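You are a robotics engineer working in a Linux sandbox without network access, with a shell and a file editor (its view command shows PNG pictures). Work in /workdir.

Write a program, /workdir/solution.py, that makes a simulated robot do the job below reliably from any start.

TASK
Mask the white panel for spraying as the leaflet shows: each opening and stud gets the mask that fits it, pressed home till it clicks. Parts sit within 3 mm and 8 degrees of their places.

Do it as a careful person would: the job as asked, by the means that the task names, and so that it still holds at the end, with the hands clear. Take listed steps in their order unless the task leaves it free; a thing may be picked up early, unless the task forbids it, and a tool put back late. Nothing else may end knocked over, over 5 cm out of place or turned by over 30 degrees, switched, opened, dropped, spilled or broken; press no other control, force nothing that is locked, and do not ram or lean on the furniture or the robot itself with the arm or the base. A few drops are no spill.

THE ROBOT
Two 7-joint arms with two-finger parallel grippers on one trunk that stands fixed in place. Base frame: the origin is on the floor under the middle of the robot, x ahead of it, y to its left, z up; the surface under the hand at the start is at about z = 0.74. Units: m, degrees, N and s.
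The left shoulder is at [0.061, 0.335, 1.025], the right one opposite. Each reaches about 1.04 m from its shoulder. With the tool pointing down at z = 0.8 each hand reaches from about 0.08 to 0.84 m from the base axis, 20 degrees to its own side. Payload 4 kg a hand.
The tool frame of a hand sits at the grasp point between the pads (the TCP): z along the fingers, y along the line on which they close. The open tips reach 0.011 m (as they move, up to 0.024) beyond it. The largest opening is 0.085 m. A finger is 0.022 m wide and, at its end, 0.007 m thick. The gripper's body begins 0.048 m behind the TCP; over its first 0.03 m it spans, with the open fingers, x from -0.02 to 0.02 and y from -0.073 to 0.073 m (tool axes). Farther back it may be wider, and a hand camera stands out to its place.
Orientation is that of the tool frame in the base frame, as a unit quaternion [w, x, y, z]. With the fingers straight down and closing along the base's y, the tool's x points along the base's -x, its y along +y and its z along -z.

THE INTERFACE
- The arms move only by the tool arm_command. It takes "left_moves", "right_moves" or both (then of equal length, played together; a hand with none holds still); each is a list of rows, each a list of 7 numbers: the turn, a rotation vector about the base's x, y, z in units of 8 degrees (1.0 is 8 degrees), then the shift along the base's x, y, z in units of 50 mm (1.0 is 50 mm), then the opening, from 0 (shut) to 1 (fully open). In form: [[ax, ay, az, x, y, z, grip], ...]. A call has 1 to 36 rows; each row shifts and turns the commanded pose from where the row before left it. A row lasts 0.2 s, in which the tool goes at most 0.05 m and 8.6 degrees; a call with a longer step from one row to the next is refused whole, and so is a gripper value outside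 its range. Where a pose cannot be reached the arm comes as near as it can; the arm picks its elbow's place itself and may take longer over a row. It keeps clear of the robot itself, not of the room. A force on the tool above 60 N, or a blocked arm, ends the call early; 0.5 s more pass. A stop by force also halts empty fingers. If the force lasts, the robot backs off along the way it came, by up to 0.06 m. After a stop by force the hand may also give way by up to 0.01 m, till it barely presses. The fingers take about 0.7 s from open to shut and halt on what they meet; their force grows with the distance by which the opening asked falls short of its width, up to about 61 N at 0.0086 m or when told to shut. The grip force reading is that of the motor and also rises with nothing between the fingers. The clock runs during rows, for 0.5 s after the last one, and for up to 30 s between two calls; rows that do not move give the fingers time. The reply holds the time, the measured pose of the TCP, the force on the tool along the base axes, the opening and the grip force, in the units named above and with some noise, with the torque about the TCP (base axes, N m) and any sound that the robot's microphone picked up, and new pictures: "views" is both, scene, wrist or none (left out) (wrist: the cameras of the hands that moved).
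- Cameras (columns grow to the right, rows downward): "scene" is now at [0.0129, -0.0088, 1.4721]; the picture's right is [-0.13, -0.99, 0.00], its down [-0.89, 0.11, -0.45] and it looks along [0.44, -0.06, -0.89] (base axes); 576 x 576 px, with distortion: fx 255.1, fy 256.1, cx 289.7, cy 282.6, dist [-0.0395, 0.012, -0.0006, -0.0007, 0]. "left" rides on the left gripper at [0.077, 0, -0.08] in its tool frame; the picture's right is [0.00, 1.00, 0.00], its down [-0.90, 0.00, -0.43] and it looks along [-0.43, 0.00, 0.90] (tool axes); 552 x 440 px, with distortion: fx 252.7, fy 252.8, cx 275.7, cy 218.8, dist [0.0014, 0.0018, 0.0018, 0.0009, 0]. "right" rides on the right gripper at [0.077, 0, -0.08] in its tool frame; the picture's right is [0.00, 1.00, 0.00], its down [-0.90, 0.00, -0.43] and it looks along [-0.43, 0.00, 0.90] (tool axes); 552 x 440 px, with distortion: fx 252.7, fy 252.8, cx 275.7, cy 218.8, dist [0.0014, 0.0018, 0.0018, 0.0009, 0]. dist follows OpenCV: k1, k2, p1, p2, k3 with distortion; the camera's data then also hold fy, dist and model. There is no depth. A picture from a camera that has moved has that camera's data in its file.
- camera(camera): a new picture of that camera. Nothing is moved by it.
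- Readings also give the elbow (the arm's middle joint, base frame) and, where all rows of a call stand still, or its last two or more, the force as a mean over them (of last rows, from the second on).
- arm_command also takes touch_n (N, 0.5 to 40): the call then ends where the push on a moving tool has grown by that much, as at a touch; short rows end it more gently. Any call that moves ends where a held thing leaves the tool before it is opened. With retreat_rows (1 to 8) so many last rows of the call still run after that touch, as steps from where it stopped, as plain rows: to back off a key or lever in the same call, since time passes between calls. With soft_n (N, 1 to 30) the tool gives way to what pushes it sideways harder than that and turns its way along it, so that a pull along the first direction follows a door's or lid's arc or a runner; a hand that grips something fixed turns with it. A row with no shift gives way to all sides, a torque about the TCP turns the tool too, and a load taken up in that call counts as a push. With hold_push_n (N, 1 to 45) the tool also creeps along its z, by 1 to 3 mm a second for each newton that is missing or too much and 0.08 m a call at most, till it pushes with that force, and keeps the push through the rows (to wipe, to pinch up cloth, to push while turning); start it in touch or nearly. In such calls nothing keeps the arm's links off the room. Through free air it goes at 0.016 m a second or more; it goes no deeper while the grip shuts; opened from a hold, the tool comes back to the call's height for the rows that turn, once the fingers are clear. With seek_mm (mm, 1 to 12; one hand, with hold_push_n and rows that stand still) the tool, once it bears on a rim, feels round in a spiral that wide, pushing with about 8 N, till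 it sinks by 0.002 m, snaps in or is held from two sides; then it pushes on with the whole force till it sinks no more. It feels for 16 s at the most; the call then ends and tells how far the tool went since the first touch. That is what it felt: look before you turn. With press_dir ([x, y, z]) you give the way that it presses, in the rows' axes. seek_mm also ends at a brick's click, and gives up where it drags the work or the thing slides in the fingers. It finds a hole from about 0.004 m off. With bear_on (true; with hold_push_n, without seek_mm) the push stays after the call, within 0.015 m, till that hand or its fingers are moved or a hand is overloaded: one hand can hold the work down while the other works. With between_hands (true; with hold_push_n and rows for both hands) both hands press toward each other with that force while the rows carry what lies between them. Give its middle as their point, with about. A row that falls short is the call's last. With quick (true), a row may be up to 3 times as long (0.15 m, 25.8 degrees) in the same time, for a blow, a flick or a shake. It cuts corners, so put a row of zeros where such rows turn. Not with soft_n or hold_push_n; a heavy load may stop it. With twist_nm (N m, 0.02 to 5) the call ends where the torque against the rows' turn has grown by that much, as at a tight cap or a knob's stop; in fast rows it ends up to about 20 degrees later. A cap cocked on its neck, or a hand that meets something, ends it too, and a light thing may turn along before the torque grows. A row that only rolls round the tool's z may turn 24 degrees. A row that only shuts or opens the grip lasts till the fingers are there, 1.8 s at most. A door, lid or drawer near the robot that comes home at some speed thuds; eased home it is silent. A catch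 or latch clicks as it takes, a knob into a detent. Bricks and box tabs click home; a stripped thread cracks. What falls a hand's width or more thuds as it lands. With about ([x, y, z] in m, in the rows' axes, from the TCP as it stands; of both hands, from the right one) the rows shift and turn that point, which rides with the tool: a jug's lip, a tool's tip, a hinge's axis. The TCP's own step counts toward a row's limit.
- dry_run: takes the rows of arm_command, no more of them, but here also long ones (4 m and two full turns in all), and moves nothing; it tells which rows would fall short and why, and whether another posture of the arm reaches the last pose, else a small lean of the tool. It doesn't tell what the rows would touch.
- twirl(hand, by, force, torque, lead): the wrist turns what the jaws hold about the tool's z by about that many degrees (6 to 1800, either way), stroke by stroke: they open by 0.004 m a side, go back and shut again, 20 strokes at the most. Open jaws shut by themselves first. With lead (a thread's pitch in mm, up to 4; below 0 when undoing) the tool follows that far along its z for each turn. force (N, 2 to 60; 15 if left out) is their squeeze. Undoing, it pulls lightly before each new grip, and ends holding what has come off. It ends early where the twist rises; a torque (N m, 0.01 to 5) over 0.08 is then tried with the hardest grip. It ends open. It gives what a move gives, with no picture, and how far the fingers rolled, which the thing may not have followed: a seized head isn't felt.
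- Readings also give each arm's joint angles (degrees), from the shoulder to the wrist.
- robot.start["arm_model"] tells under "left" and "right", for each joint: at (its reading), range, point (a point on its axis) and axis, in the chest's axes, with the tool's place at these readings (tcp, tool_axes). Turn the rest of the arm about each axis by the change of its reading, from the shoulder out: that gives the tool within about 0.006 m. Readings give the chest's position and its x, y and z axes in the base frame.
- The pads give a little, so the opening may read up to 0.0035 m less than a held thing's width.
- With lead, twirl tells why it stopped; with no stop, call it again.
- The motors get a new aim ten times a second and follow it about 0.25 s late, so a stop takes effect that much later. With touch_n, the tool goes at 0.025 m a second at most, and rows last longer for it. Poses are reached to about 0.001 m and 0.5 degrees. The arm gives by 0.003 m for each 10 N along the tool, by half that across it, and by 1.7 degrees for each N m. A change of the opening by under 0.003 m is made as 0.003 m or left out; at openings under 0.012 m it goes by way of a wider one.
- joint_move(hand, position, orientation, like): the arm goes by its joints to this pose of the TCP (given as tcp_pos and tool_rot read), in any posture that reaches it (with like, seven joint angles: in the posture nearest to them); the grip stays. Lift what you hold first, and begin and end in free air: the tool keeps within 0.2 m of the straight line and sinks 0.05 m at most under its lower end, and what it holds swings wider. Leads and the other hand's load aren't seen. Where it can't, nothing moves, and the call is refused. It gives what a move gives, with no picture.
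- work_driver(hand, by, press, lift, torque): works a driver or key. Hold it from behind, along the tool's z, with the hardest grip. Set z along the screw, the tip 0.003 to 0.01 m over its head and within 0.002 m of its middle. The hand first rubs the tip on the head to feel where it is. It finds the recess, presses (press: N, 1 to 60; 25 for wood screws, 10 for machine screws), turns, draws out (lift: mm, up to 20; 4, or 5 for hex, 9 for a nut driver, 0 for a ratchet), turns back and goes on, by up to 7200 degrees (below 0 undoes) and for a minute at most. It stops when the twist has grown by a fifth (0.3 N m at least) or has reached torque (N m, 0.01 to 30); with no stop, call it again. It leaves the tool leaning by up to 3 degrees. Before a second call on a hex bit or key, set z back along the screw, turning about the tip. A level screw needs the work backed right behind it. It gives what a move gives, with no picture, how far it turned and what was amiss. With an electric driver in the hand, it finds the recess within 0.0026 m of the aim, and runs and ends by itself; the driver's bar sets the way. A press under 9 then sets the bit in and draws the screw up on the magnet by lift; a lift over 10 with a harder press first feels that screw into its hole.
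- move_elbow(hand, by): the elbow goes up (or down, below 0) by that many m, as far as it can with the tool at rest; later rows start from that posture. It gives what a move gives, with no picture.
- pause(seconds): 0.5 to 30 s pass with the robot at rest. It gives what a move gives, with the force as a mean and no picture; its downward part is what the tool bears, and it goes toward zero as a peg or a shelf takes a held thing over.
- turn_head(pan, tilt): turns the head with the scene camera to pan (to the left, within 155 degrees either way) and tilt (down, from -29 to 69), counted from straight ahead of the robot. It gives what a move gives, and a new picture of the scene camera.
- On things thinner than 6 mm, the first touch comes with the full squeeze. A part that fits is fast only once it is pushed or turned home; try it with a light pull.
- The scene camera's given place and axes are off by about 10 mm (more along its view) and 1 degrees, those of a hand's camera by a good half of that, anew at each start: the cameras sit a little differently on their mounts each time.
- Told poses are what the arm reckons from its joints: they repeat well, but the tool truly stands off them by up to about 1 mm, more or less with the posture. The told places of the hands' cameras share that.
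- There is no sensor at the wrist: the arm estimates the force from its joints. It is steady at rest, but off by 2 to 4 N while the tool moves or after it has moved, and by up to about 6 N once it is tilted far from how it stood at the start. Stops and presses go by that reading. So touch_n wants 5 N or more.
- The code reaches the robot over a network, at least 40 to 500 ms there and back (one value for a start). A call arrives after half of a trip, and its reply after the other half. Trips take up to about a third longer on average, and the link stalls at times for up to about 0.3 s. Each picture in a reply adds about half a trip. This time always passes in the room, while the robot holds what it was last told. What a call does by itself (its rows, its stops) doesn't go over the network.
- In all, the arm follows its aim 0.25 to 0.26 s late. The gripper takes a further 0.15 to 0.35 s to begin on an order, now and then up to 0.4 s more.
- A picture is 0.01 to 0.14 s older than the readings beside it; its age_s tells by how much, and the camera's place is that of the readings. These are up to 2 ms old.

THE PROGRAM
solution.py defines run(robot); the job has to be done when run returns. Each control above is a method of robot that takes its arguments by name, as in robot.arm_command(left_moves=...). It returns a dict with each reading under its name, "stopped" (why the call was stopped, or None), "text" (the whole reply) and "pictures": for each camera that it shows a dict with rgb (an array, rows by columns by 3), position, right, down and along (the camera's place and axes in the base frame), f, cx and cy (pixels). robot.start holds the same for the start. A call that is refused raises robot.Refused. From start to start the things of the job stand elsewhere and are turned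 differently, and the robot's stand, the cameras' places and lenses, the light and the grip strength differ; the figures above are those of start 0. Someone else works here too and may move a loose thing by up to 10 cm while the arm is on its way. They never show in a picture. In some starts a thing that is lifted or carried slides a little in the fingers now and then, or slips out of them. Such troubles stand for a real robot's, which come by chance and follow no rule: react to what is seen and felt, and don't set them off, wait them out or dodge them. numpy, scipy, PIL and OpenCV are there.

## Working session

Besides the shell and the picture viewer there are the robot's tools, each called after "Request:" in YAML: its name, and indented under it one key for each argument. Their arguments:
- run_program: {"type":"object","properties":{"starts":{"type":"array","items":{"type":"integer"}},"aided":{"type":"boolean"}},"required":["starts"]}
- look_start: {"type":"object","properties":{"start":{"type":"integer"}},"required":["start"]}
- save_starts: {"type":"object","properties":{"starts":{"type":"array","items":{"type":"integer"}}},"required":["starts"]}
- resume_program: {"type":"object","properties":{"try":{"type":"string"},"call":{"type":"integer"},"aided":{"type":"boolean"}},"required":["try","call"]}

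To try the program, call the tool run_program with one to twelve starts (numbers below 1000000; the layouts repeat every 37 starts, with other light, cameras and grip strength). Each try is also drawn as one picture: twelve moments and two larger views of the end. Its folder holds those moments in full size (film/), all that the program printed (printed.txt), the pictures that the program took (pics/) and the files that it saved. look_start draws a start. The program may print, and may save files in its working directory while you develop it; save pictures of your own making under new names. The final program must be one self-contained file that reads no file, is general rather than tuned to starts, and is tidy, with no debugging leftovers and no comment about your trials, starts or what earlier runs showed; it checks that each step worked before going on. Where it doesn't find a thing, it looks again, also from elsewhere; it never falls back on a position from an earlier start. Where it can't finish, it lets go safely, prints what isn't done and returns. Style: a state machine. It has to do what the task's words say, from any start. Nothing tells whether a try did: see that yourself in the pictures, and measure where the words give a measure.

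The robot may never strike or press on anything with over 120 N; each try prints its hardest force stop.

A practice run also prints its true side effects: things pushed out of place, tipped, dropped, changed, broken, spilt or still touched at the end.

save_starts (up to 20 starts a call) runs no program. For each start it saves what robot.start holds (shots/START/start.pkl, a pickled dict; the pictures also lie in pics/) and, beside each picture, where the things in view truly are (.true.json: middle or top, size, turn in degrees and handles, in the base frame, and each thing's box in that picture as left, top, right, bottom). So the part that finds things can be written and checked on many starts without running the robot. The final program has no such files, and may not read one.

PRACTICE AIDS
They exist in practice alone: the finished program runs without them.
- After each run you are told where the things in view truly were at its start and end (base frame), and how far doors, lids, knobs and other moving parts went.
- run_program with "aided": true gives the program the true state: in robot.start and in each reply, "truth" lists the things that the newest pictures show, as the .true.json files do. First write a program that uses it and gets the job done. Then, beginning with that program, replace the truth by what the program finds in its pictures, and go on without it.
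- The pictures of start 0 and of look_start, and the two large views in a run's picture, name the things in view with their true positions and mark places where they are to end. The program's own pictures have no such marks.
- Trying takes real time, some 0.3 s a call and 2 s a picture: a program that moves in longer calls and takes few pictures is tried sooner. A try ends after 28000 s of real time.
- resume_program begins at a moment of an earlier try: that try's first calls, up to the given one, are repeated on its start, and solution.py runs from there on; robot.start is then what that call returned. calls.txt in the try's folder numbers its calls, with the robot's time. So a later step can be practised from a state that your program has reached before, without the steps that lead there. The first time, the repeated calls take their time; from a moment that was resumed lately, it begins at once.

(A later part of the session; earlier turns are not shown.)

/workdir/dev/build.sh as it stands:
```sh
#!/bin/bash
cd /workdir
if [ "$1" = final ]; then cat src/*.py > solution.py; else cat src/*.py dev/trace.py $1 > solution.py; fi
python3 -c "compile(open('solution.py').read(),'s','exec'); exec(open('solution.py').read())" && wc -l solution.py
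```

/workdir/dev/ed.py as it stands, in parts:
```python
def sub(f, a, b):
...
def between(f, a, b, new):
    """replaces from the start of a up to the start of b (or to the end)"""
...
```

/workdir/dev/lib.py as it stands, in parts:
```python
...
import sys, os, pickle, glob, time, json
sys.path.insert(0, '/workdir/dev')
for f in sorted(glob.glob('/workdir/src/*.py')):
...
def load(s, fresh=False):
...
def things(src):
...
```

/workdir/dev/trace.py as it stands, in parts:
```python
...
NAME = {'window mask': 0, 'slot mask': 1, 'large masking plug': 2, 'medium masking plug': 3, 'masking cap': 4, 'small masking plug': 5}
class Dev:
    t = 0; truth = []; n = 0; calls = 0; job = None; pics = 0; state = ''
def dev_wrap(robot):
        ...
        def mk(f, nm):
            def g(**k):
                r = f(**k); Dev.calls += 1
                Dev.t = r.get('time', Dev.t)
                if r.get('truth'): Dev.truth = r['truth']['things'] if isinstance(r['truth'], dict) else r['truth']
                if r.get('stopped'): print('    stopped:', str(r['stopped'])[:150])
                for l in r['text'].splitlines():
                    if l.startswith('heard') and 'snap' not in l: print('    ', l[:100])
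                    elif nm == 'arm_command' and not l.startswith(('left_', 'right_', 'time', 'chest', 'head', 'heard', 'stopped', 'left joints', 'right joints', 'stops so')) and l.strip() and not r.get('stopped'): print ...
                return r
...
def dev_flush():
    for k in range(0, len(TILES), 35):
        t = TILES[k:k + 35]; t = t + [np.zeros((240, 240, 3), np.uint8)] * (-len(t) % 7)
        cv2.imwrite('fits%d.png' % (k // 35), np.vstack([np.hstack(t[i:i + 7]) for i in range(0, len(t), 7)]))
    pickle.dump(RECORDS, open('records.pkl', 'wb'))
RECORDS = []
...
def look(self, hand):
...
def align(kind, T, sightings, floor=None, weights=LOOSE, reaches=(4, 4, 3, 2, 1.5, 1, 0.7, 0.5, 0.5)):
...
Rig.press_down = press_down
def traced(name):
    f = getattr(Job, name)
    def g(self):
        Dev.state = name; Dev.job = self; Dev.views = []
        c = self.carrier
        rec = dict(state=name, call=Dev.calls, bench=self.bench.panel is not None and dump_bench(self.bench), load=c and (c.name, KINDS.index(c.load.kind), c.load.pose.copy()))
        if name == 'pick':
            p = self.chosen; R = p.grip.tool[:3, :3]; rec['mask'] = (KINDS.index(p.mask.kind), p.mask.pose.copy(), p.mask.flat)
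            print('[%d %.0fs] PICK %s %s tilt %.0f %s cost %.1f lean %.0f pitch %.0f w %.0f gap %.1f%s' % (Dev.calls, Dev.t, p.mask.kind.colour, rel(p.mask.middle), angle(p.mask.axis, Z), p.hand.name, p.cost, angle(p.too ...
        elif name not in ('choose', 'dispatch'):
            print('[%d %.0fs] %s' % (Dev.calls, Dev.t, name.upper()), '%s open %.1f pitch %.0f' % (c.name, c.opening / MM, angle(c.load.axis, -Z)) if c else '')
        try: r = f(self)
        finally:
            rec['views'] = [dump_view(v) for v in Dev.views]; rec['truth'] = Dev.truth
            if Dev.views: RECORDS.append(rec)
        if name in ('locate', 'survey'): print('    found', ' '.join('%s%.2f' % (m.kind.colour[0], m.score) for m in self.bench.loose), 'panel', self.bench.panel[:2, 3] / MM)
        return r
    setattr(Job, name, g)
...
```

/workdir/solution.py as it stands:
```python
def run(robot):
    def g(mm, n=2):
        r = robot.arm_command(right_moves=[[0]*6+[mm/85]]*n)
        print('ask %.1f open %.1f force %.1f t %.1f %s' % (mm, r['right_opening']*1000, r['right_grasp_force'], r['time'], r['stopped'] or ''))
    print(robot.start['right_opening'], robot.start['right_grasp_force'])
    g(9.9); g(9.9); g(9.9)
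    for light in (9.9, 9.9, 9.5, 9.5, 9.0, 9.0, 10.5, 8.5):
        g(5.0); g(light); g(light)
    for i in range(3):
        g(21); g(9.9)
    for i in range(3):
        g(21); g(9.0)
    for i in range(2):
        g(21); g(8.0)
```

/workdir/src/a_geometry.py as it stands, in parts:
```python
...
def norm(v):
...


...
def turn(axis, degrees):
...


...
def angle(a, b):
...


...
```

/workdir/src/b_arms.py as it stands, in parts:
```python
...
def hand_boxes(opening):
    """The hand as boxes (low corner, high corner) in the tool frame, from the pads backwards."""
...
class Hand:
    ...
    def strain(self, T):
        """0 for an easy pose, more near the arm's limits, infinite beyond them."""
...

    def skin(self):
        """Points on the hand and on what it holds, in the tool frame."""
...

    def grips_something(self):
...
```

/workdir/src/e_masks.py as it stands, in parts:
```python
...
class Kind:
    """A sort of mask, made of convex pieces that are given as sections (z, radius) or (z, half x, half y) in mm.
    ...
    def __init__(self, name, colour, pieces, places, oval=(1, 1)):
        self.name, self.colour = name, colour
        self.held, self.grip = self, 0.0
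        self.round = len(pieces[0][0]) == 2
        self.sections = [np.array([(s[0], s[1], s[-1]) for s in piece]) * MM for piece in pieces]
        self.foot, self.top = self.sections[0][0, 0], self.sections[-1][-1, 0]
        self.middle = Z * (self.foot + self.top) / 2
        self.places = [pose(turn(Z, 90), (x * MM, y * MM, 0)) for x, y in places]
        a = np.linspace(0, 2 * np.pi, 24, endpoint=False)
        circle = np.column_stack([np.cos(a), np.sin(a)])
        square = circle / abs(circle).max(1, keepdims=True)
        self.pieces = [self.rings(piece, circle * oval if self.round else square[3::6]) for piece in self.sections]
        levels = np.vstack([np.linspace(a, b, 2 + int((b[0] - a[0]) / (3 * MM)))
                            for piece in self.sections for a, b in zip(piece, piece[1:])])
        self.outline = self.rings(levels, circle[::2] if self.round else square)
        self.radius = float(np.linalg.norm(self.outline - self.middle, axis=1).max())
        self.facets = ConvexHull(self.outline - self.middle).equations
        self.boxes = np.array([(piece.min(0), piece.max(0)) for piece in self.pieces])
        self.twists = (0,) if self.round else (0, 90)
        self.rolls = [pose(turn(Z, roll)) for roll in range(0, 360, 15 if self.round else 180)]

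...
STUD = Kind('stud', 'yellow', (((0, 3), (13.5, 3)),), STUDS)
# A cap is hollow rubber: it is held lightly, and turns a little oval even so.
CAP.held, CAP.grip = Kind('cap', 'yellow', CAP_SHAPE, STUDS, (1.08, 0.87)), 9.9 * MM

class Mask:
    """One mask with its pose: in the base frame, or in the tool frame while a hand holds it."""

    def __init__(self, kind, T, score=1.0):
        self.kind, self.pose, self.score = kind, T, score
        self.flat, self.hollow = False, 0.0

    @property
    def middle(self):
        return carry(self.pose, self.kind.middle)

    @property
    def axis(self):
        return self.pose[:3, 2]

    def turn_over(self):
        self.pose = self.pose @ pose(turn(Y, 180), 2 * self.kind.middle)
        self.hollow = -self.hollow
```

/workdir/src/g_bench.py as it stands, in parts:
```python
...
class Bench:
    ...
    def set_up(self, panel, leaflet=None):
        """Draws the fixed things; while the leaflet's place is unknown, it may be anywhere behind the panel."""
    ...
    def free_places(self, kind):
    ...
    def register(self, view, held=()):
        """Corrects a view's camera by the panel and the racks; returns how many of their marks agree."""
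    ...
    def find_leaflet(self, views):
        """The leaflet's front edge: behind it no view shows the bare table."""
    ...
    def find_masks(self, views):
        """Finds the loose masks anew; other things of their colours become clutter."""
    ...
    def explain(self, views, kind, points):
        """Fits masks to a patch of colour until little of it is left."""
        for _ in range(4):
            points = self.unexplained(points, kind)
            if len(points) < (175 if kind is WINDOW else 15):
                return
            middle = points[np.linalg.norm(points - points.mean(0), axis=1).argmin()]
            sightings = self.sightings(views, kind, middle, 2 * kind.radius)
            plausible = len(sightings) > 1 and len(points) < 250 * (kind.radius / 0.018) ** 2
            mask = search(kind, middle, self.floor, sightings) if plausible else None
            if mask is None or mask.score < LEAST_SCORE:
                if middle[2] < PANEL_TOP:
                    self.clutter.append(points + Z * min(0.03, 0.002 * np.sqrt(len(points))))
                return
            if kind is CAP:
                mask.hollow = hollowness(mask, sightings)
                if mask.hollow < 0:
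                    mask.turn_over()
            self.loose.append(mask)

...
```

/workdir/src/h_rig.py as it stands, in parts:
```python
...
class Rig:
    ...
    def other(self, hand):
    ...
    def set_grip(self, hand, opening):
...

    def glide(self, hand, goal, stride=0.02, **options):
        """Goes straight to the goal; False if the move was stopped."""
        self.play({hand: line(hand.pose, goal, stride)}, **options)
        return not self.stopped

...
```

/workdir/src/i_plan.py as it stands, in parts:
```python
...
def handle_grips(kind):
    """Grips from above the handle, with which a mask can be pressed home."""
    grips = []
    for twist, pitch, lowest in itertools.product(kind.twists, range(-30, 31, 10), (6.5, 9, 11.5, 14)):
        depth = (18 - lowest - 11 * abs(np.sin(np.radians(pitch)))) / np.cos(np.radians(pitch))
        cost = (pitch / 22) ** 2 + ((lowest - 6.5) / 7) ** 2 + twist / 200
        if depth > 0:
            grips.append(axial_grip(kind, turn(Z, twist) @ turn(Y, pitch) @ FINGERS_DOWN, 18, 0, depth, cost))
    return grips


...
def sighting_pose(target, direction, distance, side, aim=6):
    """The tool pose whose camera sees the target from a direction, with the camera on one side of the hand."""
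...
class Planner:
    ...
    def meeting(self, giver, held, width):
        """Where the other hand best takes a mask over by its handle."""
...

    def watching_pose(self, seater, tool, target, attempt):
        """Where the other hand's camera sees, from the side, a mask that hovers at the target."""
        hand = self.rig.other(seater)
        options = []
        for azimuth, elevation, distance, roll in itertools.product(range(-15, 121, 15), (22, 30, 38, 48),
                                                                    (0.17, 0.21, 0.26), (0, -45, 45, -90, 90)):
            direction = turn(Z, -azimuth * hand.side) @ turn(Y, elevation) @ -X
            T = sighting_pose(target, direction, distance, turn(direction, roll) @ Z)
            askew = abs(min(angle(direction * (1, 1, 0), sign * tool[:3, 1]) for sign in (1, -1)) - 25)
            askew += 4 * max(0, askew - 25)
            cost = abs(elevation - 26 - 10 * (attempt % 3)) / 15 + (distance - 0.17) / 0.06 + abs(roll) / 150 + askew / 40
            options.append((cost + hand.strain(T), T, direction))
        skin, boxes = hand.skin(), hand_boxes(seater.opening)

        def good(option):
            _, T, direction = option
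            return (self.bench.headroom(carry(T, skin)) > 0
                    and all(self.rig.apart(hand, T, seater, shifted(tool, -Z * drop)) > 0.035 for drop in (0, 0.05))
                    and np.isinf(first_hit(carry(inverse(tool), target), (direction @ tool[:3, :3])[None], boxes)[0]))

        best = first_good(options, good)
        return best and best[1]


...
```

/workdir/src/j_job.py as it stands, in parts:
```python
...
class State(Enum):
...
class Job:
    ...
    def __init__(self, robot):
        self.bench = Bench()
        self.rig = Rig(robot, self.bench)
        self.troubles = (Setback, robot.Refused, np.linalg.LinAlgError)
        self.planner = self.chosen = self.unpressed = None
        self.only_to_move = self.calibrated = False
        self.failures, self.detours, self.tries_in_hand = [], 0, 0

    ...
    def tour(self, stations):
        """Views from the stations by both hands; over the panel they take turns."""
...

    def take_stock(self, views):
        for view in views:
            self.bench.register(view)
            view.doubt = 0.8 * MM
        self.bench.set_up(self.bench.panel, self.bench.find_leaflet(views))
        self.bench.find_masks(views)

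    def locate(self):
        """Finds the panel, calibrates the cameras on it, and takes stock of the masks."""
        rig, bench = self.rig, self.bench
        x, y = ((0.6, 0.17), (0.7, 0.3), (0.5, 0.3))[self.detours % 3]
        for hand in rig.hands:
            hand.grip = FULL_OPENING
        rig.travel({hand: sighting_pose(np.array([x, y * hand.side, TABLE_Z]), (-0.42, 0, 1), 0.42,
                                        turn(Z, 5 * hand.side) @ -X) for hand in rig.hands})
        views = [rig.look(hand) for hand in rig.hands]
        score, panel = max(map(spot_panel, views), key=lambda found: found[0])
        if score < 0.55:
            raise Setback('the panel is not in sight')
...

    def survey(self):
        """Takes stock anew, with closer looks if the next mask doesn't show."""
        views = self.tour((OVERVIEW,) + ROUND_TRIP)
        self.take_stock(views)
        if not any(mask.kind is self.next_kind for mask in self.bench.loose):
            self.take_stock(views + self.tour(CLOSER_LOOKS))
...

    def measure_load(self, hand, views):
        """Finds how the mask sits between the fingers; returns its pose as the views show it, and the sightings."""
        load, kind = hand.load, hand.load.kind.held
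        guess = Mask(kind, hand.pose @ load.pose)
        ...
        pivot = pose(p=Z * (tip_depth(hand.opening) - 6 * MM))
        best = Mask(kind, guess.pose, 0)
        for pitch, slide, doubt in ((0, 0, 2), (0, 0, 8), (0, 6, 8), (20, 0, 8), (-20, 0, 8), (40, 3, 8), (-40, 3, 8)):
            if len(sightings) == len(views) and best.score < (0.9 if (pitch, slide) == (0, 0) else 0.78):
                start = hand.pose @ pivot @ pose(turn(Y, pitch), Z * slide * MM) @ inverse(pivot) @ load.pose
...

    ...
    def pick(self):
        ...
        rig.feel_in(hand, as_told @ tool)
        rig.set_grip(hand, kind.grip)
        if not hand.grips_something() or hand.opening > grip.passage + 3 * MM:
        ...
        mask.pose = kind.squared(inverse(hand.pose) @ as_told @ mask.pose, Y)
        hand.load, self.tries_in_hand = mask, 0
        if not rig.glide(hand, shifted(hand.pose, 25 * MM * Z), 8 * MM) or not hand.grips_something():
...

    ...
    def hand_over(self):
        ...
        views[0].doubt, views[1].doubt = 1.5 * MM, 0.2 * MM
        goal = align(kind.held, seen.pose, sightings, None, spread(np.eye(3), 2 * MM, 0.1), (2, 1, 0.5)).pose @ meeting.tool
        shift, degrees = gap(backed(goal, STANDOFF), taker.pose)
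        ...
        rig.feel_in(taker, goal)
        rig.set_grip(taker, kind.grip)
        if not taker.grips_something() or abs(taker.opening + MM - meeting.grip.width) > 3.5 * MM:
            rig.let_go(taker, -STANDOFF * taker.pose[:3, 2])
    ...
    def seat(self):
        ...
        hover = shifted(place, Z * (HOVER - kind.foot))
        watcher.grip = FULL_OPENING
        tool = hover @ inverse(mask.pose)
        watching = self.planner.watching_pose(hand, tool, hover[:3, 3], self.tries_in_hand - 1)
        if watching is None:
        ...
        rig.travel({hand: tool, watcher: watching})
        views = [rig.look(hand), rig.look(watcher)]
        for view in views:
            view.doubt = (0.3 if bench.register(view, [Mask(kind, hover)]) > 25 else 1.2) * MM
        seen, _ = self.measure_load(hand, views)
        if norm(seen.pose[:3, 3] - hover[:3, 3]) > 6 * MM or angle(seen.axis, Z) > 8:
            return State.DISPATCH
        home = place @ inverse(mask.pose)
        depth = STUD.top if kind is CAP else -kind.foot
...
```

Request:
resume_program:
  try: "014_start2"
  call: 57

```text
start 2: the program ran to its end; ended at 159 s after 43 calls; force stops 0; side effects: none; picture: runs/015_start2/film.png
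truly, at the start (base frame, m): window mask middle [0.397, 0.103, 0.755], turned 58.0 degrees; slot mask middle [0.611, 0.196, 0.748], turned 74.0 degrees; slot mask middle [0.743, 0.172, 0.748], turned -60.0 degrees; large masking plug middle [0.419, -0.273, 0.757], turned -31.0 degrees; medium masking plug middle [0.479, -0.07, 0.749], turned 41.0 degrees; medium masking plug middle [0.404, -0.36, 0.749], turned -127.0 degrees; masking cap middle [0.423, -0.112, 0.746], turned -151.0 degrees; masking cap middle [0.629, -0.392, 0.746], turned -93.0 degrees; masking cap middle [0.562, -0.285, 0.76], turned -21.0 degrees; small masking plug middle [0.684, 0.214, 0.747], turned 6.0 degrees; small masking plug middle [0.45, -0.157, 0.747], turned -63.0 degrees; small masking plug middle [0.503, 0.197, 0.747], turned -42.0 degrees; small masking plug middle [0.483, 0.025, 0.747], turned 126.0 degrees; sample cover middle [0.485, 0.36, 0.755], turned 0.0 degrees; leaflet middle [0.789, -0.145, 0.873], turned -90.0 degrees
truly, at the end (base frame, m): window mask middle [0.397, 0.103, 0.755], turned 58.0 degrees; slot mask middle [0.611, 0.196, 0.748], turned 74.0 degrees; slot mask middle [0.743, 0.172, 0.748], turned -60.0 degrees; large masking plug middle [0.419, -0.273, 0.757], turned -31.0 degrees; medium masking plug middle [0.479, -0.07, 0.749], turned 41.0 degrees; medium masking plug middle [0.404, -0.36, 0.749], turned -127.0 degrees; masking cap middle [0.529, -0.124, 0.794], turned -170.0 degrees; masking cap middle [0.614, -0.301, 0.76], turned 58.0 degrees; small masking plug middle [0.684, 0.214, 0.747], turned 6.0 degrees; small masking plug middle [0.45, -0.157, 0.747], turned -63.0 degrees; small masking plug middle [0.503, 0.197, 0.747], turned -42.0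 degrees; small masking plug middle [0.483, 0.025, 0.747], turned 126.0 degrees; sample cover middle [0.485, 0.36, 0.755], turned 0.0 degrees; brown mailer right inner wall middle [0.365, 0.443, 0.741], turned to 0.0 degrees (shut 90.0, open 0.0); brown mailer right wall top middle [0.365, 0.475, 0.741], turned to 0.0 degrees (shut 90.0, open 0.0); retaining ring middle [0.49, -0.51, 0.748], turned 90.0 degrees
truly, parts that move: brown mailer right inner wall turns from 90 (shut) to 0 (open) degrees: 0 at the start, 0 to 0 on the way, 0 at the end; brown mailer right wall top turns from 90 (shut) to 0 (open) degrees: 0 at the start, 0 to 0 on the way, 0 at the end
0.0208 0.2
ask 9.9 open 10.0 force 0.1 t 101.5 
ask 9.9 open 10.0 force 0.2 t 102.5 
ask 9.9 open 10.0 force 0.0 t 103.6 
ask 5.0 open 4.4 force 0.1 t 105.5 
ask 9.9 open 9.2 force 0.1 t 106.7 
ask 9.9 open 9.2 force 0.0 t 107.8 
ask 5.0 open 5.6 force 0.0 t 109.4 
ask 9.9 open 9.2 force 0.0 t 110.7 
ask 9.9 open 9.2 force 0.1 t 111.8 
ask 5.0 open 5.2 force 0.1 t 113.4 
ask 9.5 open 10.0 force 0.0 t 114.9 
ask 9.5 open 10.0 force 0.1 t 115.9 
ask 5.0 open 4.4 force 0.1 t 117.4 
ask 9.5 open 8.4 force 0.0 t 118.9 
ask 9.5 open 8.4 force 0.1 t 119.9 
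ask 5.0 open 4.8 force 0.1 t 121.5 
ask 9.0 open 10.0 force 0.1 t 123.0 
ask 9.0 open 10.0 force 0.0 t 124.0 
ask 5.0 open 4.4 force 0.1 t 125.7 
ask 9.0 open 8.8 force 0.0 t 127.0 
ask 9.0 open 8.8 force 0.0 t 128.1 
ask 5.0 open 4.0 force 0.1 t 129.6 
ask 10.5 open 10.0 force 0.0 t 131.1 
ask 10.5 open 10.0 force 0.1 t 132.1 
ask 5.0 open 4.4 force 0.1 t 133.4 
ask 8.5 open 8.4 force 0.2 t 134.8 
ask 8.5 open 8.4 force 0.1 t 135.9 
ask 21.0 open 20.4 force 0.0 t 137.3 
ask 9.9 open 9.2 force 0.1 t 138.8 
ask 21.0 open 21.2 force 0.0 t 140.3 
ask 9.9 open 10.4 force 0.0 t 141.8 
ask 21.0 open 21.2 force 0.1 t 143.2 
ask 9.9 open 10.4 force 0.1 t 144.7 
ask 21.0 open 21.2 force 0.0 t 146.1 
ask 9.0 open 8.4 force 0.0 t 147.6 
ask 21.0 open 20.4 force 0.1 t 149.1 
ask 9.0 open 9.2 force 0.2 t 150.5 
ask 21.0 open 21.2 force 0.1 t 152.0 
ask 9.0 open 8.4 force 0.0 t 153.4 
ask 21.0 open 21.6 force 0.1 t 154.9 
ask 8.0 open 6.8 force 0.0 t 156.3 
ask 21.0 open 20.8 force 0.0 t 157.8 
ask 8.0 open 8.0 force 0.2 t 159.3
```

```bash
cd /workdir; cat > /tmp/e.py <<'EOF'
import sys; sys.path.insert(0,'/workdir/dev')
from ed import *
sub('e', "        self.held, self.grip = self, 0.0\n", "")
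between('e', "# A cap is hollow rubber", "class Mask", '''

def carrying_grip(kind):
    """The opening to ask for; a cap is hollow rubber and gets half the squeeze."""
    return 6 * MM if kind is CAP else 0.0


def as_held(kind, opening):
    """The shape between the fingers, in which a cap turns oval."""
    if kind is not CAP:
        return kind
    flat = min(1, (opening + 0.3 * MM) / (2 * CAP.sections[0][0, 1]))
    return Kind(CAP.name, CAP.colour, CAP_SHAPE, STUDS, (1.6 - 0.6 * flat, flat))


''')
sub('h', "    def glide(self, hand, goal, stride", '''    def ease_grip(self, hand):
        """Holds a cap so lightly that its bore stays open; the fingers' aim scatters, so this may take some tries."""
        light = 9.2 * MM
        for _ in range(5):
            self.set_grip(hand, light)
            if hand.opening > 10.2 * MM and hand.squeeze > 4:
                return
            light += 0.5 * MM if hand.squeeze > 4 else -0.5 * MM
            self.set_grip(hand, light - 3.5 * MM)

    def glide(self, hand, goal, stride''')
sub('i', "((lowest - 6.5) / 7) ** 2", "((lowest - (10 if kind is CAP else 6.5)) / 7) ** 2")
between('i', "    def watching_pose(", "        skin, boxes = hand.skin(), hand_boxes(seater.opening)", '''    def backdrop(self, eye, target):
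        """How much things of the mask's own colour stand behind it, as seen from the eye."""
        half = (self.kind.boxes[..., :2].max() + 4 * MM) / norm(target - eye)
        return sum(max(0, 1 - np.radians(angle(thing.middle - eye, target - eye))
                       / (half + thing.kind.radius / norm(thing.middle - eye)))
                   for thing in self.bench.things() if thing.kind.colour == self.kind.colour)

    def watching_pose(self, seater, tool, target, earlier):
        """Where the other hand's camera sees a mask that hovers at the target, unlike from the earlier eyes."""
        hand = self.rig.other(seater)
        options = []
        for azimuth, elevation, distance in itertools.product(range(-15, 121, 15), (22, 30, 38, 48), (0.17, 0.21, 0.26)):
            direction = turn(Z, -azimuth * hand.side) @ turn(Y, elevation) @ -X
            askew = abs(min(angle(direction * (1, 1, 0), sign * tool[:3, 1]) for sign in (1, -1)) - 25)
            askew += 4 * max(0, askew - 25) * (self.kind is not CAP or direction @ tool[:3, 0] > 0)
            cost = abs(elevation - 26) / 15 + (distance - 0.17) / 0.06 + askew / 40
            cost += 5 * self.backdrop(target + distance * direction, target)
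            cost += 3 * sum(angle(direction, eye - target) < 20 for eye in earlier)
            for roll in (0, -45, 45, -90, 90):
                T = sighting_pose(target, direction, distance, turn(direction, roll) @ Z)
                options.append((cost + abs(roll) / 150 + hand.strain(T), T, direction))
''')
sub('j', "self.failures, self.detours, self.tries_in_hand = [], 0, 0", "self.failures, self.watched_from, self.detours, self.tries_in_hand = [], [], 0, 0")
between('j', "    def take_stock(", "    def locate(", '''    def take_stock(self, views):
        """Finds the loose masks in the views; if any are missing, it takes closer looks round the bench."""
        bench = self.bench
        for stations in ((), CLOSER_LOOKS):
            views = views + self.tour(stations)
            for view in views:
                bench.register(view)
                view.doubt = 0.8 * MM
            bench.set_up(bench.panel, bench.find_leaflet(views))
            bench.find_masks(views)
            if len(bench.loose) == sum(len(bench.free_places(kind)) for kind in KINDS):
                break

''')
between('j', "    def survey(", "    def measure_load(", '''    def survey(self):
        self.take_stock(self.tour((OVERVIEW,) + ROUND_TRIP))
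        return State.CHOOSE

''')
sub('j', "load, kind = hand.load, hand.load.kind.held", "load, kind = hand.load, as_held(hand.load.kind, hand.opening)")
sub('j', "            if len(sightings) == len(views) and best.score", "            if enough and best.score")
sub('j', "        best = Mask(kind, guess.pose, 0)\n", "        best, enough = Mask(kind, guess.pose, 0), len(sightings) >= (2 if self.tries_in_hand < 3 else 1)\n")
sub('j', "rig.set_grip(hand, kind.grip)", "rig.set_grip(hand, carrying_grip(kind))")
sub('j', "rig.set_grip(taker, kind.grip)", "rig.set_grip(taker, carrying_grip(kind))")
sub('j', "goal = align(kind.held, seen.pose", "goal = align(seen.kind, seen.pose")
sub('j', "        if not taker.grips_something() or abs(taker.opening + MM - meeting.grip.width) > 3.5 * MM:", "        if not taker.grips_something() or abs(taker.opening + MM - meeting.grip.width) > (5 if kind is CAP else 3.5) * MM:")
sub('j', "hand.load, self.tries_in_hand = mask, 0", "hand.load, self.tries_in_hand, self.watched_from = mask, 0, []")
sub('j', "        watcher.grip = FULL_OPENING\n", "        hand.grip, watcher.grip = carrying_grip(kind), FULL_OPENING\n")
sub('j', "hover[:3, 3], self.tries_in_hand - 1)", "hover[:3, 3], self.watched_from)")
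sub('j', '''        views = [rig.look(hand), rig.look(watcher)]
''', '''        if kind is CAP:
            rig.ease_grip(hand)
        views = [rig.look(hand), rig.look(watcher)]
        self.watched_from.append(views[1].eye)
''')
sub('j', '''angle(seen.axis, Z) > 8:
''', '''angle(seen.axis, Z) > 8:
            self.watched_from.pop()
''')
sub('/workdir/dev/trace.py', "                if r.get('stopped'): print(", "                if 'left_tcp_pos' in r: JOINTS.append((Dev.calls, Dev.state, {k: r[k] for k in r if k.startswith(('left_', 'right_'))}))\n                if r.get('stopped'): print(")
sub('/workdir/dev/trace.py', "class Dev:", "JOINTS = []\nclass Dev:")
sub('/workdir/dev/trace.py', "    pickle.dump(RECORDS,", "    pickle.dump(JOINTS, open('joints.pkl', 'wb'))\n    pickle.dump(RECORDS,")
sub('/workdir/dev/trace.py', "def traced(name):", '''_ease = Rig.ease_grip
def ease(self, hand):
    c = Dev.calls; a = (hand.opening / MM, hand.squeeze); _ease(self, hand)
    print('    ease %.1f/%.0fN -> %.1f/%.0fN in %d' % (*a, hand.opening / MM, hand.squeeze, Dev.calls - c))
Rig.ease_grip = ease
def traced(name):''')
EOF
python3 /tmp/e.py && dev/build.sh
```

```text
2196 solution.py
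```

Request:
run_program:
  starts: [2,7]
  aided: true

```text
start 2: the program ran to its end; ended at 1323 s after 712 calls; force stops 0; side effects: none; picture: runs/016_start2/film.png
truly, at the start (base frame, m): window mask middle [0.397, 0.103, 0.755], turned 58.0 degrees; slot mask middle [0.611, 0.196, 0.748], turned 74.0 degrees; slot mask middle [0.743, 0.172, 0.748], turned -60.0 degrees; large masking plug middle [0.419, -0.273, 0.757], turned -31.0 degrees; medium masking plug middle [0.479, -0.07, 0.749], turned 41.0 degrees; medium masking plug middle [0.404, -0.36, 0.749], turned -127.0 degrees; masking cap middle [0.423, -0.112, 0.746], turned -151.0 degrees; masking cap middle [0.629, -0.392, 0.746], turned -93.0 degrees; masking cap middle [0.562, -0.285, 0.76], turned -21.0 degrees; small masking plug middle [0.684, 0.214, 0.747], turned 6.0 degrees; small masking plug middle [0.45, -0.157, 0.747], turned -63.0 degrees; small masking plug middle [0.503, 0.197, 0.747], turned -42.0 degrees; small masking plug middle [0.483, 0.025, 0.747], turned 126.0 degrees; sample cover middle [0.485, 0.36, 0.755], turned 0.0 degrees; leaflet middle [0.789, -0.145, 0.873], turned -90.0 degrees
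truly, at the end (base frame, m): window mask middle [0.611, -0.07, 0.79], turned -90.0 degrees; slot mask middle [0.575, -0.182, 0.79], turned -90.0 degrees; slot mask middle [0.575, -0.018, 0.79], turned -90.0 degrees; large masking plug middle [0.611, -0.144, 0.79], turned -44.0 degrees; medium masking plug middle [0.545, -0.088, 0.79], turned -61.0 degrees; medium masking plug middle [0.539, -0.048, 0.79], turned -138.0 degrees; masking cap middle [0.529, -0.124, 0.794], turned -70.0 degrees; masking cap middle [0.53, -0.187, 0.788], turned -154.0 degrees; masking cap middle [0.444, -0.014, 0.752], turned 152.0 degrees; small masking plug middle [0.684, 0.214, 0.747], turned 6.0 degrees; small masking plug middle [0.45, -0.157, 0.747], turned -63.0 degrees; small masking plug middle [0.503, 0.197, 0.747], turned -42.0 degrees; small masking plug middle [0.483, 0.025, 0.747], turned 126.0 degrees; sample cover middle [0.485, 0.36, 0.755], turned 0.0 degrees; brown mailer right inner wall middle [0.365, 0.443, 0.741], turned to 0.0 degrees (shut 90.0, open 0.0); brown mailer right wall top middle [0.365, 0.475, 0.741], turned to 0.0 degrees (shut 90.0, open 0.0)
truly, parts that move: brown mailer right inner wall turns from 90 (shut) to 0 (open) degrees: 0 at the start, 0 to 0 on the way, 0 at the end; brown mailer right wall top turns from 90 (shut) to 0 (open) degrees: 0 at the start, 0 to 0 on the way, 0 at the end
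 d [ 1.4 -0.2 -1.3] 0.8deg terr [ 1.1  0.4 -0.6] 3
    fit 0.82 d [ 1.4 -0.3 -1.3] 1.4deg terr [ 1.1  0.2 -0.5] 3
    hollow 2.50
[627 1150s] SEAT left open 10.4 pitch 1
    ease 10.4/21N -> 3.6/0N in 10
    reg 156 [-0.1 -0.2  0.4 -2.6  0.6 -0.4]
    reg 126 [ 1.4  1.1 -0.2 -0.8 -0.1 -0. ]
    fit -0.09 d [ -9.9 -10.3  -0.9] 0.9deg terr [-23.2   0.7  46.8] -89
    fit -0.13 d [-8.2 -8.3 -1.2] 3.2deg terr [-21.5   2.7  46.5] -87
    fit -0.19 d [-6.1 -8.6  1.5] 2.8deg terr [-19.4   2.3  43.2] -88
    fit -0.07 d [ -8.3 -11.2   3.7] 4.8deg terr [-23.5  -1.2  51.7] -66
    fit -0.00 d [-0. -0.  0.] 0.0deg terr [-11.5  12.   48.1] -70
    fit -0.03 d [ -7.6 -10.7   5.3] 5.2deg terr [-24.4  -1.7  51.3] -45
    fit -0.00 d [0. 0. 0.] 0.0deg terr [-10.   12.9  46.3] -50
seat: the cap doesn't show between the fingers
[641 1186s] RECOVER left open 3.6 pitch 1
[643 1189s] SURVEY 
    found y0.91 r0.89 r0.87 r0.86 r0.87 panel [575.1 -99.3]
[662 1214s] PICK yellow [-33 -68  48] tilt 90 right cost 1.1 lean 0 pitch 90 w 13 gap 4.0 MOVE hollow 1.70
    reg 194 [ 0.7 -0.   0.3  1.  -1.4 -0.7]
    fit 0.92 d [ 0.1  0.1 -0. ] 0.5deg terr [-0.3  0.8 -0.3] -0
    hollow 0.61
[670 1232s] SET_DOWN right open 12.4 pitch 90
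[674 1239s] PICK yellow [-120   30    7] tilt 90 right cost 1.4 lean 0 pitch 90 w 13 gap 4.0 hollow 2.31
    reg 61 [-0.2  0.1  0.3  1.7  1.  -1.1]
    fit 0.94 d [-0.6  0.1  0. ] 5.0deg terr [-0.5  0.6  0.2] -0
    hollow 1.86
[682 1252s] HAND_OVER right open 9.2 pitch 90
    fit 0.80 d [ 1.1  1.1 -1.6] 0.8deg terr [ 0.8  0.7 -0.9] 2
    fit 0.80 d [ 1.1  1.6 -1.7] 0.9deg terr [ 0.8  1.2 -1.1] 0
    hollow 0.46
[693 1273s] SEAT left open 9.2 pitch 0
    ease 9.6/41N -> 3.6/0N in 10
    reg 146 [-0.  -0.4  0.3 -2.4  0.8 -0.8]
    reg 115 [ 1.4  1.3 -0.3 -1.   0.6 -0.1]
    fit 0.03 d [17.3 11.4  0.1] 0.1deg terr [ 17.2 -21.6  41. ] 0
    fit 0.05 d [17.5 11.6 -0.8] 1.8deg terr [ 17.4 -21.4  40. ] 2
    fit 0.05 d [17.6 11.6  2.6] 2.3deg terr [ 17.5 -21.4  37.4] 2
    fit 0.06 d [18.3 12.2 -2.5] 3.8deg terr [ 16.3 -22.   38.6] 24
    fit 0.10 d [14.9  9.7  6.9] 7.6deg terr [ 16.7 -22.2  48.2] 27
    fit 0.08 d [19.4 12.8  1.4] 2.0deg terr [ 15.7 -22.3  40.5] 42
    fit 0.15 d [12.2  7.9  6.6] 6.4deg terr [ 15.7 -23.   46.2] 46
seat: the cap doesn't show between the fingers
[707 1305s] GIVE_UP left open 3.6 pitch 0
[707 1305s] SET_DOWN left open 3.6 pitch 0
[711 1319s] FINISH 
not done: 1 x cap
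not done: 4 x small plug
END calls 712 sim 1323 real 1370 seated 8

start 7: the program ran to its end; ended at 1709 s after 916 calls; force stops 0; side effects: none; picture: runs/016_start7/film.png
truly, at the start (base frame, m): window mask middle [0.722, 0.318, 0.755], turned 78.0 degrees; slot mask middle [0.659, 0.302, 0.748], turned 51.0 degrees; slot mask middle [0.707, 0.156, 0.748], turned 20.0 degrees; large masking plug middle [0.465, 0.018, 0.757], turned -179.0 degrees; medium masking plug middle [0.537, -0.032, 0.749], turned 115.0 degrees; medium masking plug middle [0.465, -0.144, 0.749], turned -106.0 degrees; masking cap middle [0.61, -0.317, 0.746], turned 106.0 degrees; masking cap middle [0.716, 0.041, 0.746], turned -65.0 degrees; masking cap middle [0.435, -0.235, 0.746], turned -167.0 degrees; small masking plug middle [0.525, 0.027, 0.747], turned -160.0 degrees; small masking plug middle [0.479, 0.243, 0.747], turned 17.0 degrees; small masking plug middle [0.593, 0.332, 0.747], turned 96.0 degrees; small masking plug middle [0.433, 0.242, 0.747], turned 124.0 degrees; retaining ring middle [0.54, -0.41, 0.748], turned 90.0 degrees; clogged nozzle middle [0.65, -0.437, 0.762], turned 90.0 degrees; sample cover middle [0.535, 0.46, 0.755], turned 0.0 degrees
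truly, at the end (base frame, m): window mask middle [0.661, 0.03, 0.79], turned 90.0 degrees; slot mask middle [0.625, -0.082, 0.79], turned -90.0 degrees; slot mask middle [0.625, 0.082, 0.79], turned 90.0 degrees; large masking plug middle [0.661, -0.044, 0.79], turned 33.0 degrees; medium masking plug middle [0.589, 0.052, 0.79], turned 138.0 degrees; medium masking plug middle [0.595, 0.012, 0.79], turned -143.0 degrees; masking cap middle [0.617, -0.038, 0.794], turned 79.0 degrees; masking cap middle [0.716, 0.041, 0.746], turned -65.0 degrees; masking cap middle [0.579, -0.024, 0.795], turned -126.0 degrees; small masking plug middle [0.525, 0.027, 0.747], turned -160.0 degrees; small masking plug middle [0.479, 0.243, 0.747], turned 17.0 degrees; small masking plug middle [0.593, 0.332, 0.747], turned 96.0 degrees; small masking plug middle [0.433, 0.242, 0.747], turned 124.0 degrees; sample cover middle [0.535, 0.46, 0.755], turned 0.0 degrees; retaining ring middle [0.54, -0.41, 0.748], turned 90.0 degrees; brown mailer right inner wall middle [0.415, 0.543, 0.741], turned to 0.0 degrees (shut 90.0, open 0.0)
truly, parts that move: brown mailer right inner wall turns from 90 (shut) to 0 (open) degrees: 0 at the start, 0 to 0 on the way, 0 at the end; brown mailer right lid wing turns from 90 (shut) to 0 (open) degrees: 0 at the start, 0 to 0 on the way, 0 at the end; brown mailer right wall top turns from 90 (shut) to 0 (open) degrees: 0 at the start, 0 to 0 on the way, 0 at the end
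g 196 [-1.2  0.2  0.2 -0.   2.2 -0.8]
    fit 0.93 d [-0.   0.  -0.8] 0.1deg terr [-0.4 -0.9 -1.3] 0
    press 8:1.0[0.4,-0.2] 8(-2,0) o12.5 | 22:-0.1[0.2,-0.2] 21(-4,-2) o12.5* | 3:-0.1[0.4,-0.3] 2(1,1) o12.5
    fit 0.87 d [0.2 0.  0.1] 0.3deg terr [-0.3 -0.8 -1.3] 0
choose: no room for the fingers round the cap
[621 1242s] RECOVER 
[623 1246s] SURVEY 
    found y0.88 r0.86 r0.87 r0.88 r0.86 panel [624.5  -0.8]
choose: no room for the fingers round the cap
[642 1274s] RECOVER 
[644 1283s] SURVEY 
    found y0.88 r0.85 r0.86 r0.87 r0.85 panel [624.5  -0.8]
choose: no room for the fingers round the cap
[663 1307s] RECOVER 
[665 1316s] SURVEY 
    found y0.90 r0.85 r0.87 r0.88 r0.84 panel [624.5  -0.8]
choose: no room for the fingers round the cap
[684 1340s] RECOVER 
[686 1349s] SURVEY 
    found y0.87 r0.86 r0.87 r0.87 r0.85 panel [624.5  -0.8]
choose: no room for the fingers round the cap
[705 1372s] RECOVER 
[707 1382s] SURVEY 
    found y0.91 r0.85 r0.85 r0.88 r0.83 panel [624.5  -0.8]
choose: no room for the fingers round the cap
[726 1406s] RECOVER 
[728 1415s] SURVEY 
    found y0.89 r0.86 r0.87 r0.88 r0.86 panel [624.5  -0.8]
choose: no room for the fingers round the cap
[747 1438s] RECOVER 
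[749 1447s] SURVEY 
    found y0.88 r0.85 r0.85 r0.88 r0.86 panel [624.5  -0.8]
choose: no room for the fingers round the cap
[768 1470s] RECOVER 
[770 1479s] SURVEY 
    found y0.91 r0.85 r0.85 r0.87 r0.85 panel [624.5  -0.8]
choose: no room for the fingers round the cap
[789 1503s] RECOVER 
[791 1512s] SURVEY 
    found y0.87 r0.86 r0.86 r0.88 r0.86 panel [624.5  -0.8]
choose: no room for the fingers round the cap
[810 1536s] RECOVER 
[812 1544s] SURVEY 
    found y0.88 r0.85 r0.85 r0.87 r0.86 panel [624.5  -0.8]
choose: no room for the fingers round the cap
[831 1568s] RECOVER 
[833 1577s] SURVEY 
    found y0.89 r0.86 r0.85 r0.87 r0.85 panel [624.5  -0.8]
choose: no room for the fingers round the cap
[852 1601s] RECOVER 
[854 1610s] SURVEY 
    found y0.87 r0.85 r0.86 r0.87 r0.85 panel [624.5  -0.8]
choose: no room for the fingers round the cap
[873 1634s] RECOVER 
[875 1643s] SURVEY 
    found y0.90 r0.84 r0.86 r0.88 r0.84 panel [624.5  -0.8]
choose: no room for the fingers round the cap
[894 1667s] RECOVER 
[896 1676s] SURVEY 
    found y0.88 r0.86 r0.86 r0.88 r0.85 panel [624.5  -0.8]
choose: no room for the fingers round the cap
[915 1700s] GIVE_UP 
[915 1700s] FINISH 
not done: 1 x cap
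not done: 4 x small plug
END calls 916 sim 1709 real 1702 seated 8
```

```bash
cd /workdir; grep -v "reg \|fit \|hollow [-0-9.]*$" runs/016_start2/printed.txt | cut -c1-190 | sed -n 1,150p
```

```text
[0 0s] LOCATE 
    found b0.93 p0.91 p0.91 g0.94 b0.90 b0.92 y0.91 y0.88 y0.87 r0.88 r0.88 r0.87 r0.86 panel [575.1 -99.3]
[19 22s] PICK black [-178  203   15] tilt 0 left cost 0.6 lean 0 pitch 0 w 11 gap 4.0 
[27 48s] SEAT left open 11.2 pitch 0
    press 8:1.9[0.5,0.1] 10(-1,3) o12.0 | 22:1.5[0.8,-0.0] 23(-6,6) o12.0 | 34:0.5[0.6,0.2] 35(-9,10) o12.0* | 3:0.5[0.6,0.2] 5(2,1) o12.0
[42 76s] PICK purple [168 272   8] tilt 96 left cost 1.7 lean 6 pitch 90 w 31 gap 4.0 
[50 93s] HAND_OVER left open 29.6 pitch 90
[60 114s] SEAT right open 11.2 pitch 0
    press 8:1.3[0.9,-0.1] 7(0,-3) o12.0 | 22:1.1[1.2,-0.1] 23(-4,-6) o12.0 | 34:0.2[1.0,-0.4] 35(-8,-9) o12.0* | 3:0.2[1.1,-0.3] 2(4,-1) o12.0
[77 149s] PICK purple [ 36 296   8] tilt 96 left cost 1.5 lean 12 pitch 97 w 31 gap 4.0 MOVE 
[83 165s] SET_DOWN left open 28.8 pitch 97
    stopped: stopped in row 7 (left hand): the force on the tool changed by as much as was asked; the commanded pose now lies on the row's line, as far along as th
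[87 174s] PICK purple [-150   81    8] tilt 96 left cost 1.7 lean 4 pitch 100 w 31 gap 4.0 
[95 188s] HAND_OVER left open 29.6 pitch 100
[106 210s] SEAT right open 11.2 pitch 0
    press 8:1.6[0.5,0.2] 7(-0,-0) o12.0 | 22:1.4[0.5,0.2] 21(-4,-3) o12.0 | 34:0.5[0.7,-0.3] 34(-9,-5) o12.0* | 3:0.5[0.7,-0.4] 2(3,-0) o12.0
[122 248s] PICK green [-155 -172   17] tilt 0 right cost 0.1 lean 0 pitch 0 w 17 gap 4.0 
[130 264s] SEAT right open 14.8 pitch 0
    press 8:0.8[0.4,0.1] 6(0,-1) o15.6 | 22:0.7[0.6,0.2] 21(-3,-3) o15.6 | 34:-0.3[0.4,-0.1] 32(-9,-6) o15.6* | 3:-0.3[0.5,-0.2] 1(1,-1) o15.6
[144 289s] PICK blue [-96  30  10] tilt 100 right cost 1.4 lean 10 pitch 110 w 21 gap 4.0 
[152 308s] HAND_OVER right open 19.2 pitch 110
[162 329s] SEAT left open 12.0 pitch 0
    press 8:1.5[0.4,-0.1] 9(-1,1) o12.4 | 22:0.2[-0.5,0.2] 23(-7,6) o12.4* | 3:0.2[-0.4,0.2] 4(-2,2) o12.4
[176 356s] PICK blue [-171 -260   10] tilt 100 right cost 1.5 lean 10 pitch 90 w 21 gap 4.0 
[184 371s] HAND_OVER right open 19.2 pitch 90
[192 386s] SEAT left open 11.6 pitch 1
    press 8:1.2[0.4,0.1] 8(-1,2) o12.4 | 22:-0.0[0.0,0.3] 23(-6,6) o12.4* | 3:0.1[0.0,0.3] 3(-0,0) o12.4
[215 427s] HAND_OVER right open 10.4 pitch 90
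[223 441s] SEAT left open 10.4 pitch 0
    ease 10.4/23N -> 2.8/0N in 10
seat: the cap doesn't show between the fingers
[236 463s] RECOVER left open 2.8 pitch 0
[238 466s] SURVEY 
    found y0.93 y0.88 y0.84 r0.89 r0.88 r0.87 r0.86 panel [575.1 -99.3]
pick: the fingers missed the cap
[263 506s] RECOVER 
[265 508s] SURVEY 
    found y0.92 y0.87 y0.86 r0.90 r0.88 r0.86 r0.86 panel [575.1 -99.3]
[292 552s] HAND_OVER right open 9.6 pitch 60
[302 571s] SEAT left open 10.4 pitch 10
    ease 10.4/22N -> 12.0/0N in 10
seat: the cap doesn't show between the fingers
[316 596s] RECOVER left open 12.0 pitch 10
[318 599s] SURVEY 
    found y0.93 y0.92 y0.85 r0.87 r0.87 r0.86 r0.87 panel [575.1 -99.3]
[345 642s] HAND_OVER right open 10.4 pitch 60
[355 661s] SEAT left open 10.8 pitch 10
    ease 10.8/20N -> 4.0/0N in 10
seat: the cap doesn't show between the fingers
[368 684s] RECOVER left open 4.0 pitch 10
[370 687s] SURVEY 
    found y0.93 y0.86 y0.86 r0.89 r0.88 r0.87 r0.88 panel [575.1 -99.3]
[389 711s] PRESS 
    press 8:1.9[0.6,0.1] 9(-0,-1) o0.0 | 22:0.8[1.0,0.3] 24(-5,-5) o0.0* | 3:0.7[-0.1,-0.1] 3(1,-1) o0.0
[404 746s] SET_DOWN right open 10.0 pitch 102
[416 774s] HAND_OVER right open 9.2 pitch 90
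[424 787s] SEAT left open 10.4 pitch 0
    ease 10.4/22N -> 3.6/0N in 10
seat: the cap doesn't show between the fingers
[437 808s] RECOVER left open 3.6 pitch 0
[439 811s] SURVEY 
    found y0.86 y0.85 r0.89 r0.87 r0.87 r0.86 panel [575.1 -99.3]
[458 835s] PRESS 
    press 8:1.9[-0.2,-0.9] 10(-0,1) o0.0 | 22:0.7[0.3,-0.9] 24(-4,6) o0.0* | 3:0.8[-0.1,-0.6] 5(0,1) o0.0
[473 873s] SET_DOWN right open 16.8 pitch 89
[485 901s] HAND_OVER left open 10.0 pitch 90
[488 904s] HAND_OVER left open 10.0 pitch 89
[498 918s] SEAT right open 10.4 pitch 0
    ease 10.4/22N -> 3.6/0N in 10
seat: the cap doesn't show between the fingers
[511 938s] RECOVER right open 3.6 pitch 0
[513 941s] SURVEY 
    found y0.92 r0.89 r0.87 r0.87 r0.87 panel [575.1 -99.3]
     heard: pop
[540 988s] SET_DOWN right open 12.4 pitch 90
[554 1018s] HAND_OVER left open 10.0 pitch 90
[564 1034s] SEAT right open 9.6 pitch 0
    ease 9.6/38N -> 2.8/0N in 10
seat: the cap doesn't show between the fingers
[577 1054s] RECOVER right open 2.8 pitch 0
[579 1057s] SURVEY 
    found y0.90 r0.89 r0.88 r0.87 r0.87 panel [575.1 -99.3]
[605 1104s] SET_DOWN right open 16.8 pitch 90
[616 1130s] HAND_OVER right open 10.0 pitch 90
[627 1150s] SEAT left open 10.4 pitch 1
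    ease 10.4/21N -> 3.6/0N in 10
seat: the cap doesn't show between the fingers
[641 1186s] RECOVER left open 3.6 pitch 1
[643 1189s] SURVEY 
    found y0.91 r0.89 r0.87 r0.86 r0.87 panel [575.1 -99.3]
[670 1232s] SET_DOWN right open 12.4 pitch 90
[682 1252s] HAND_OVER right open 9.2 pitch 90
[693 1273s] SEAT left open 9.2 pitch 0
    ease 9.6/41N -> 3.6/0N in 10
seat: the cap doesn't show between the fingers
[707 1305s] GIVE_UP left open 3.6 pitch 0
[707 1305s] SET_DOWN left open 3.6 pitch 0
[711 1319s] FINISH 
not done: 1 x cap
not done: 4 x small plug
END calls 712 sim 1323 real 1370 seated 8
```

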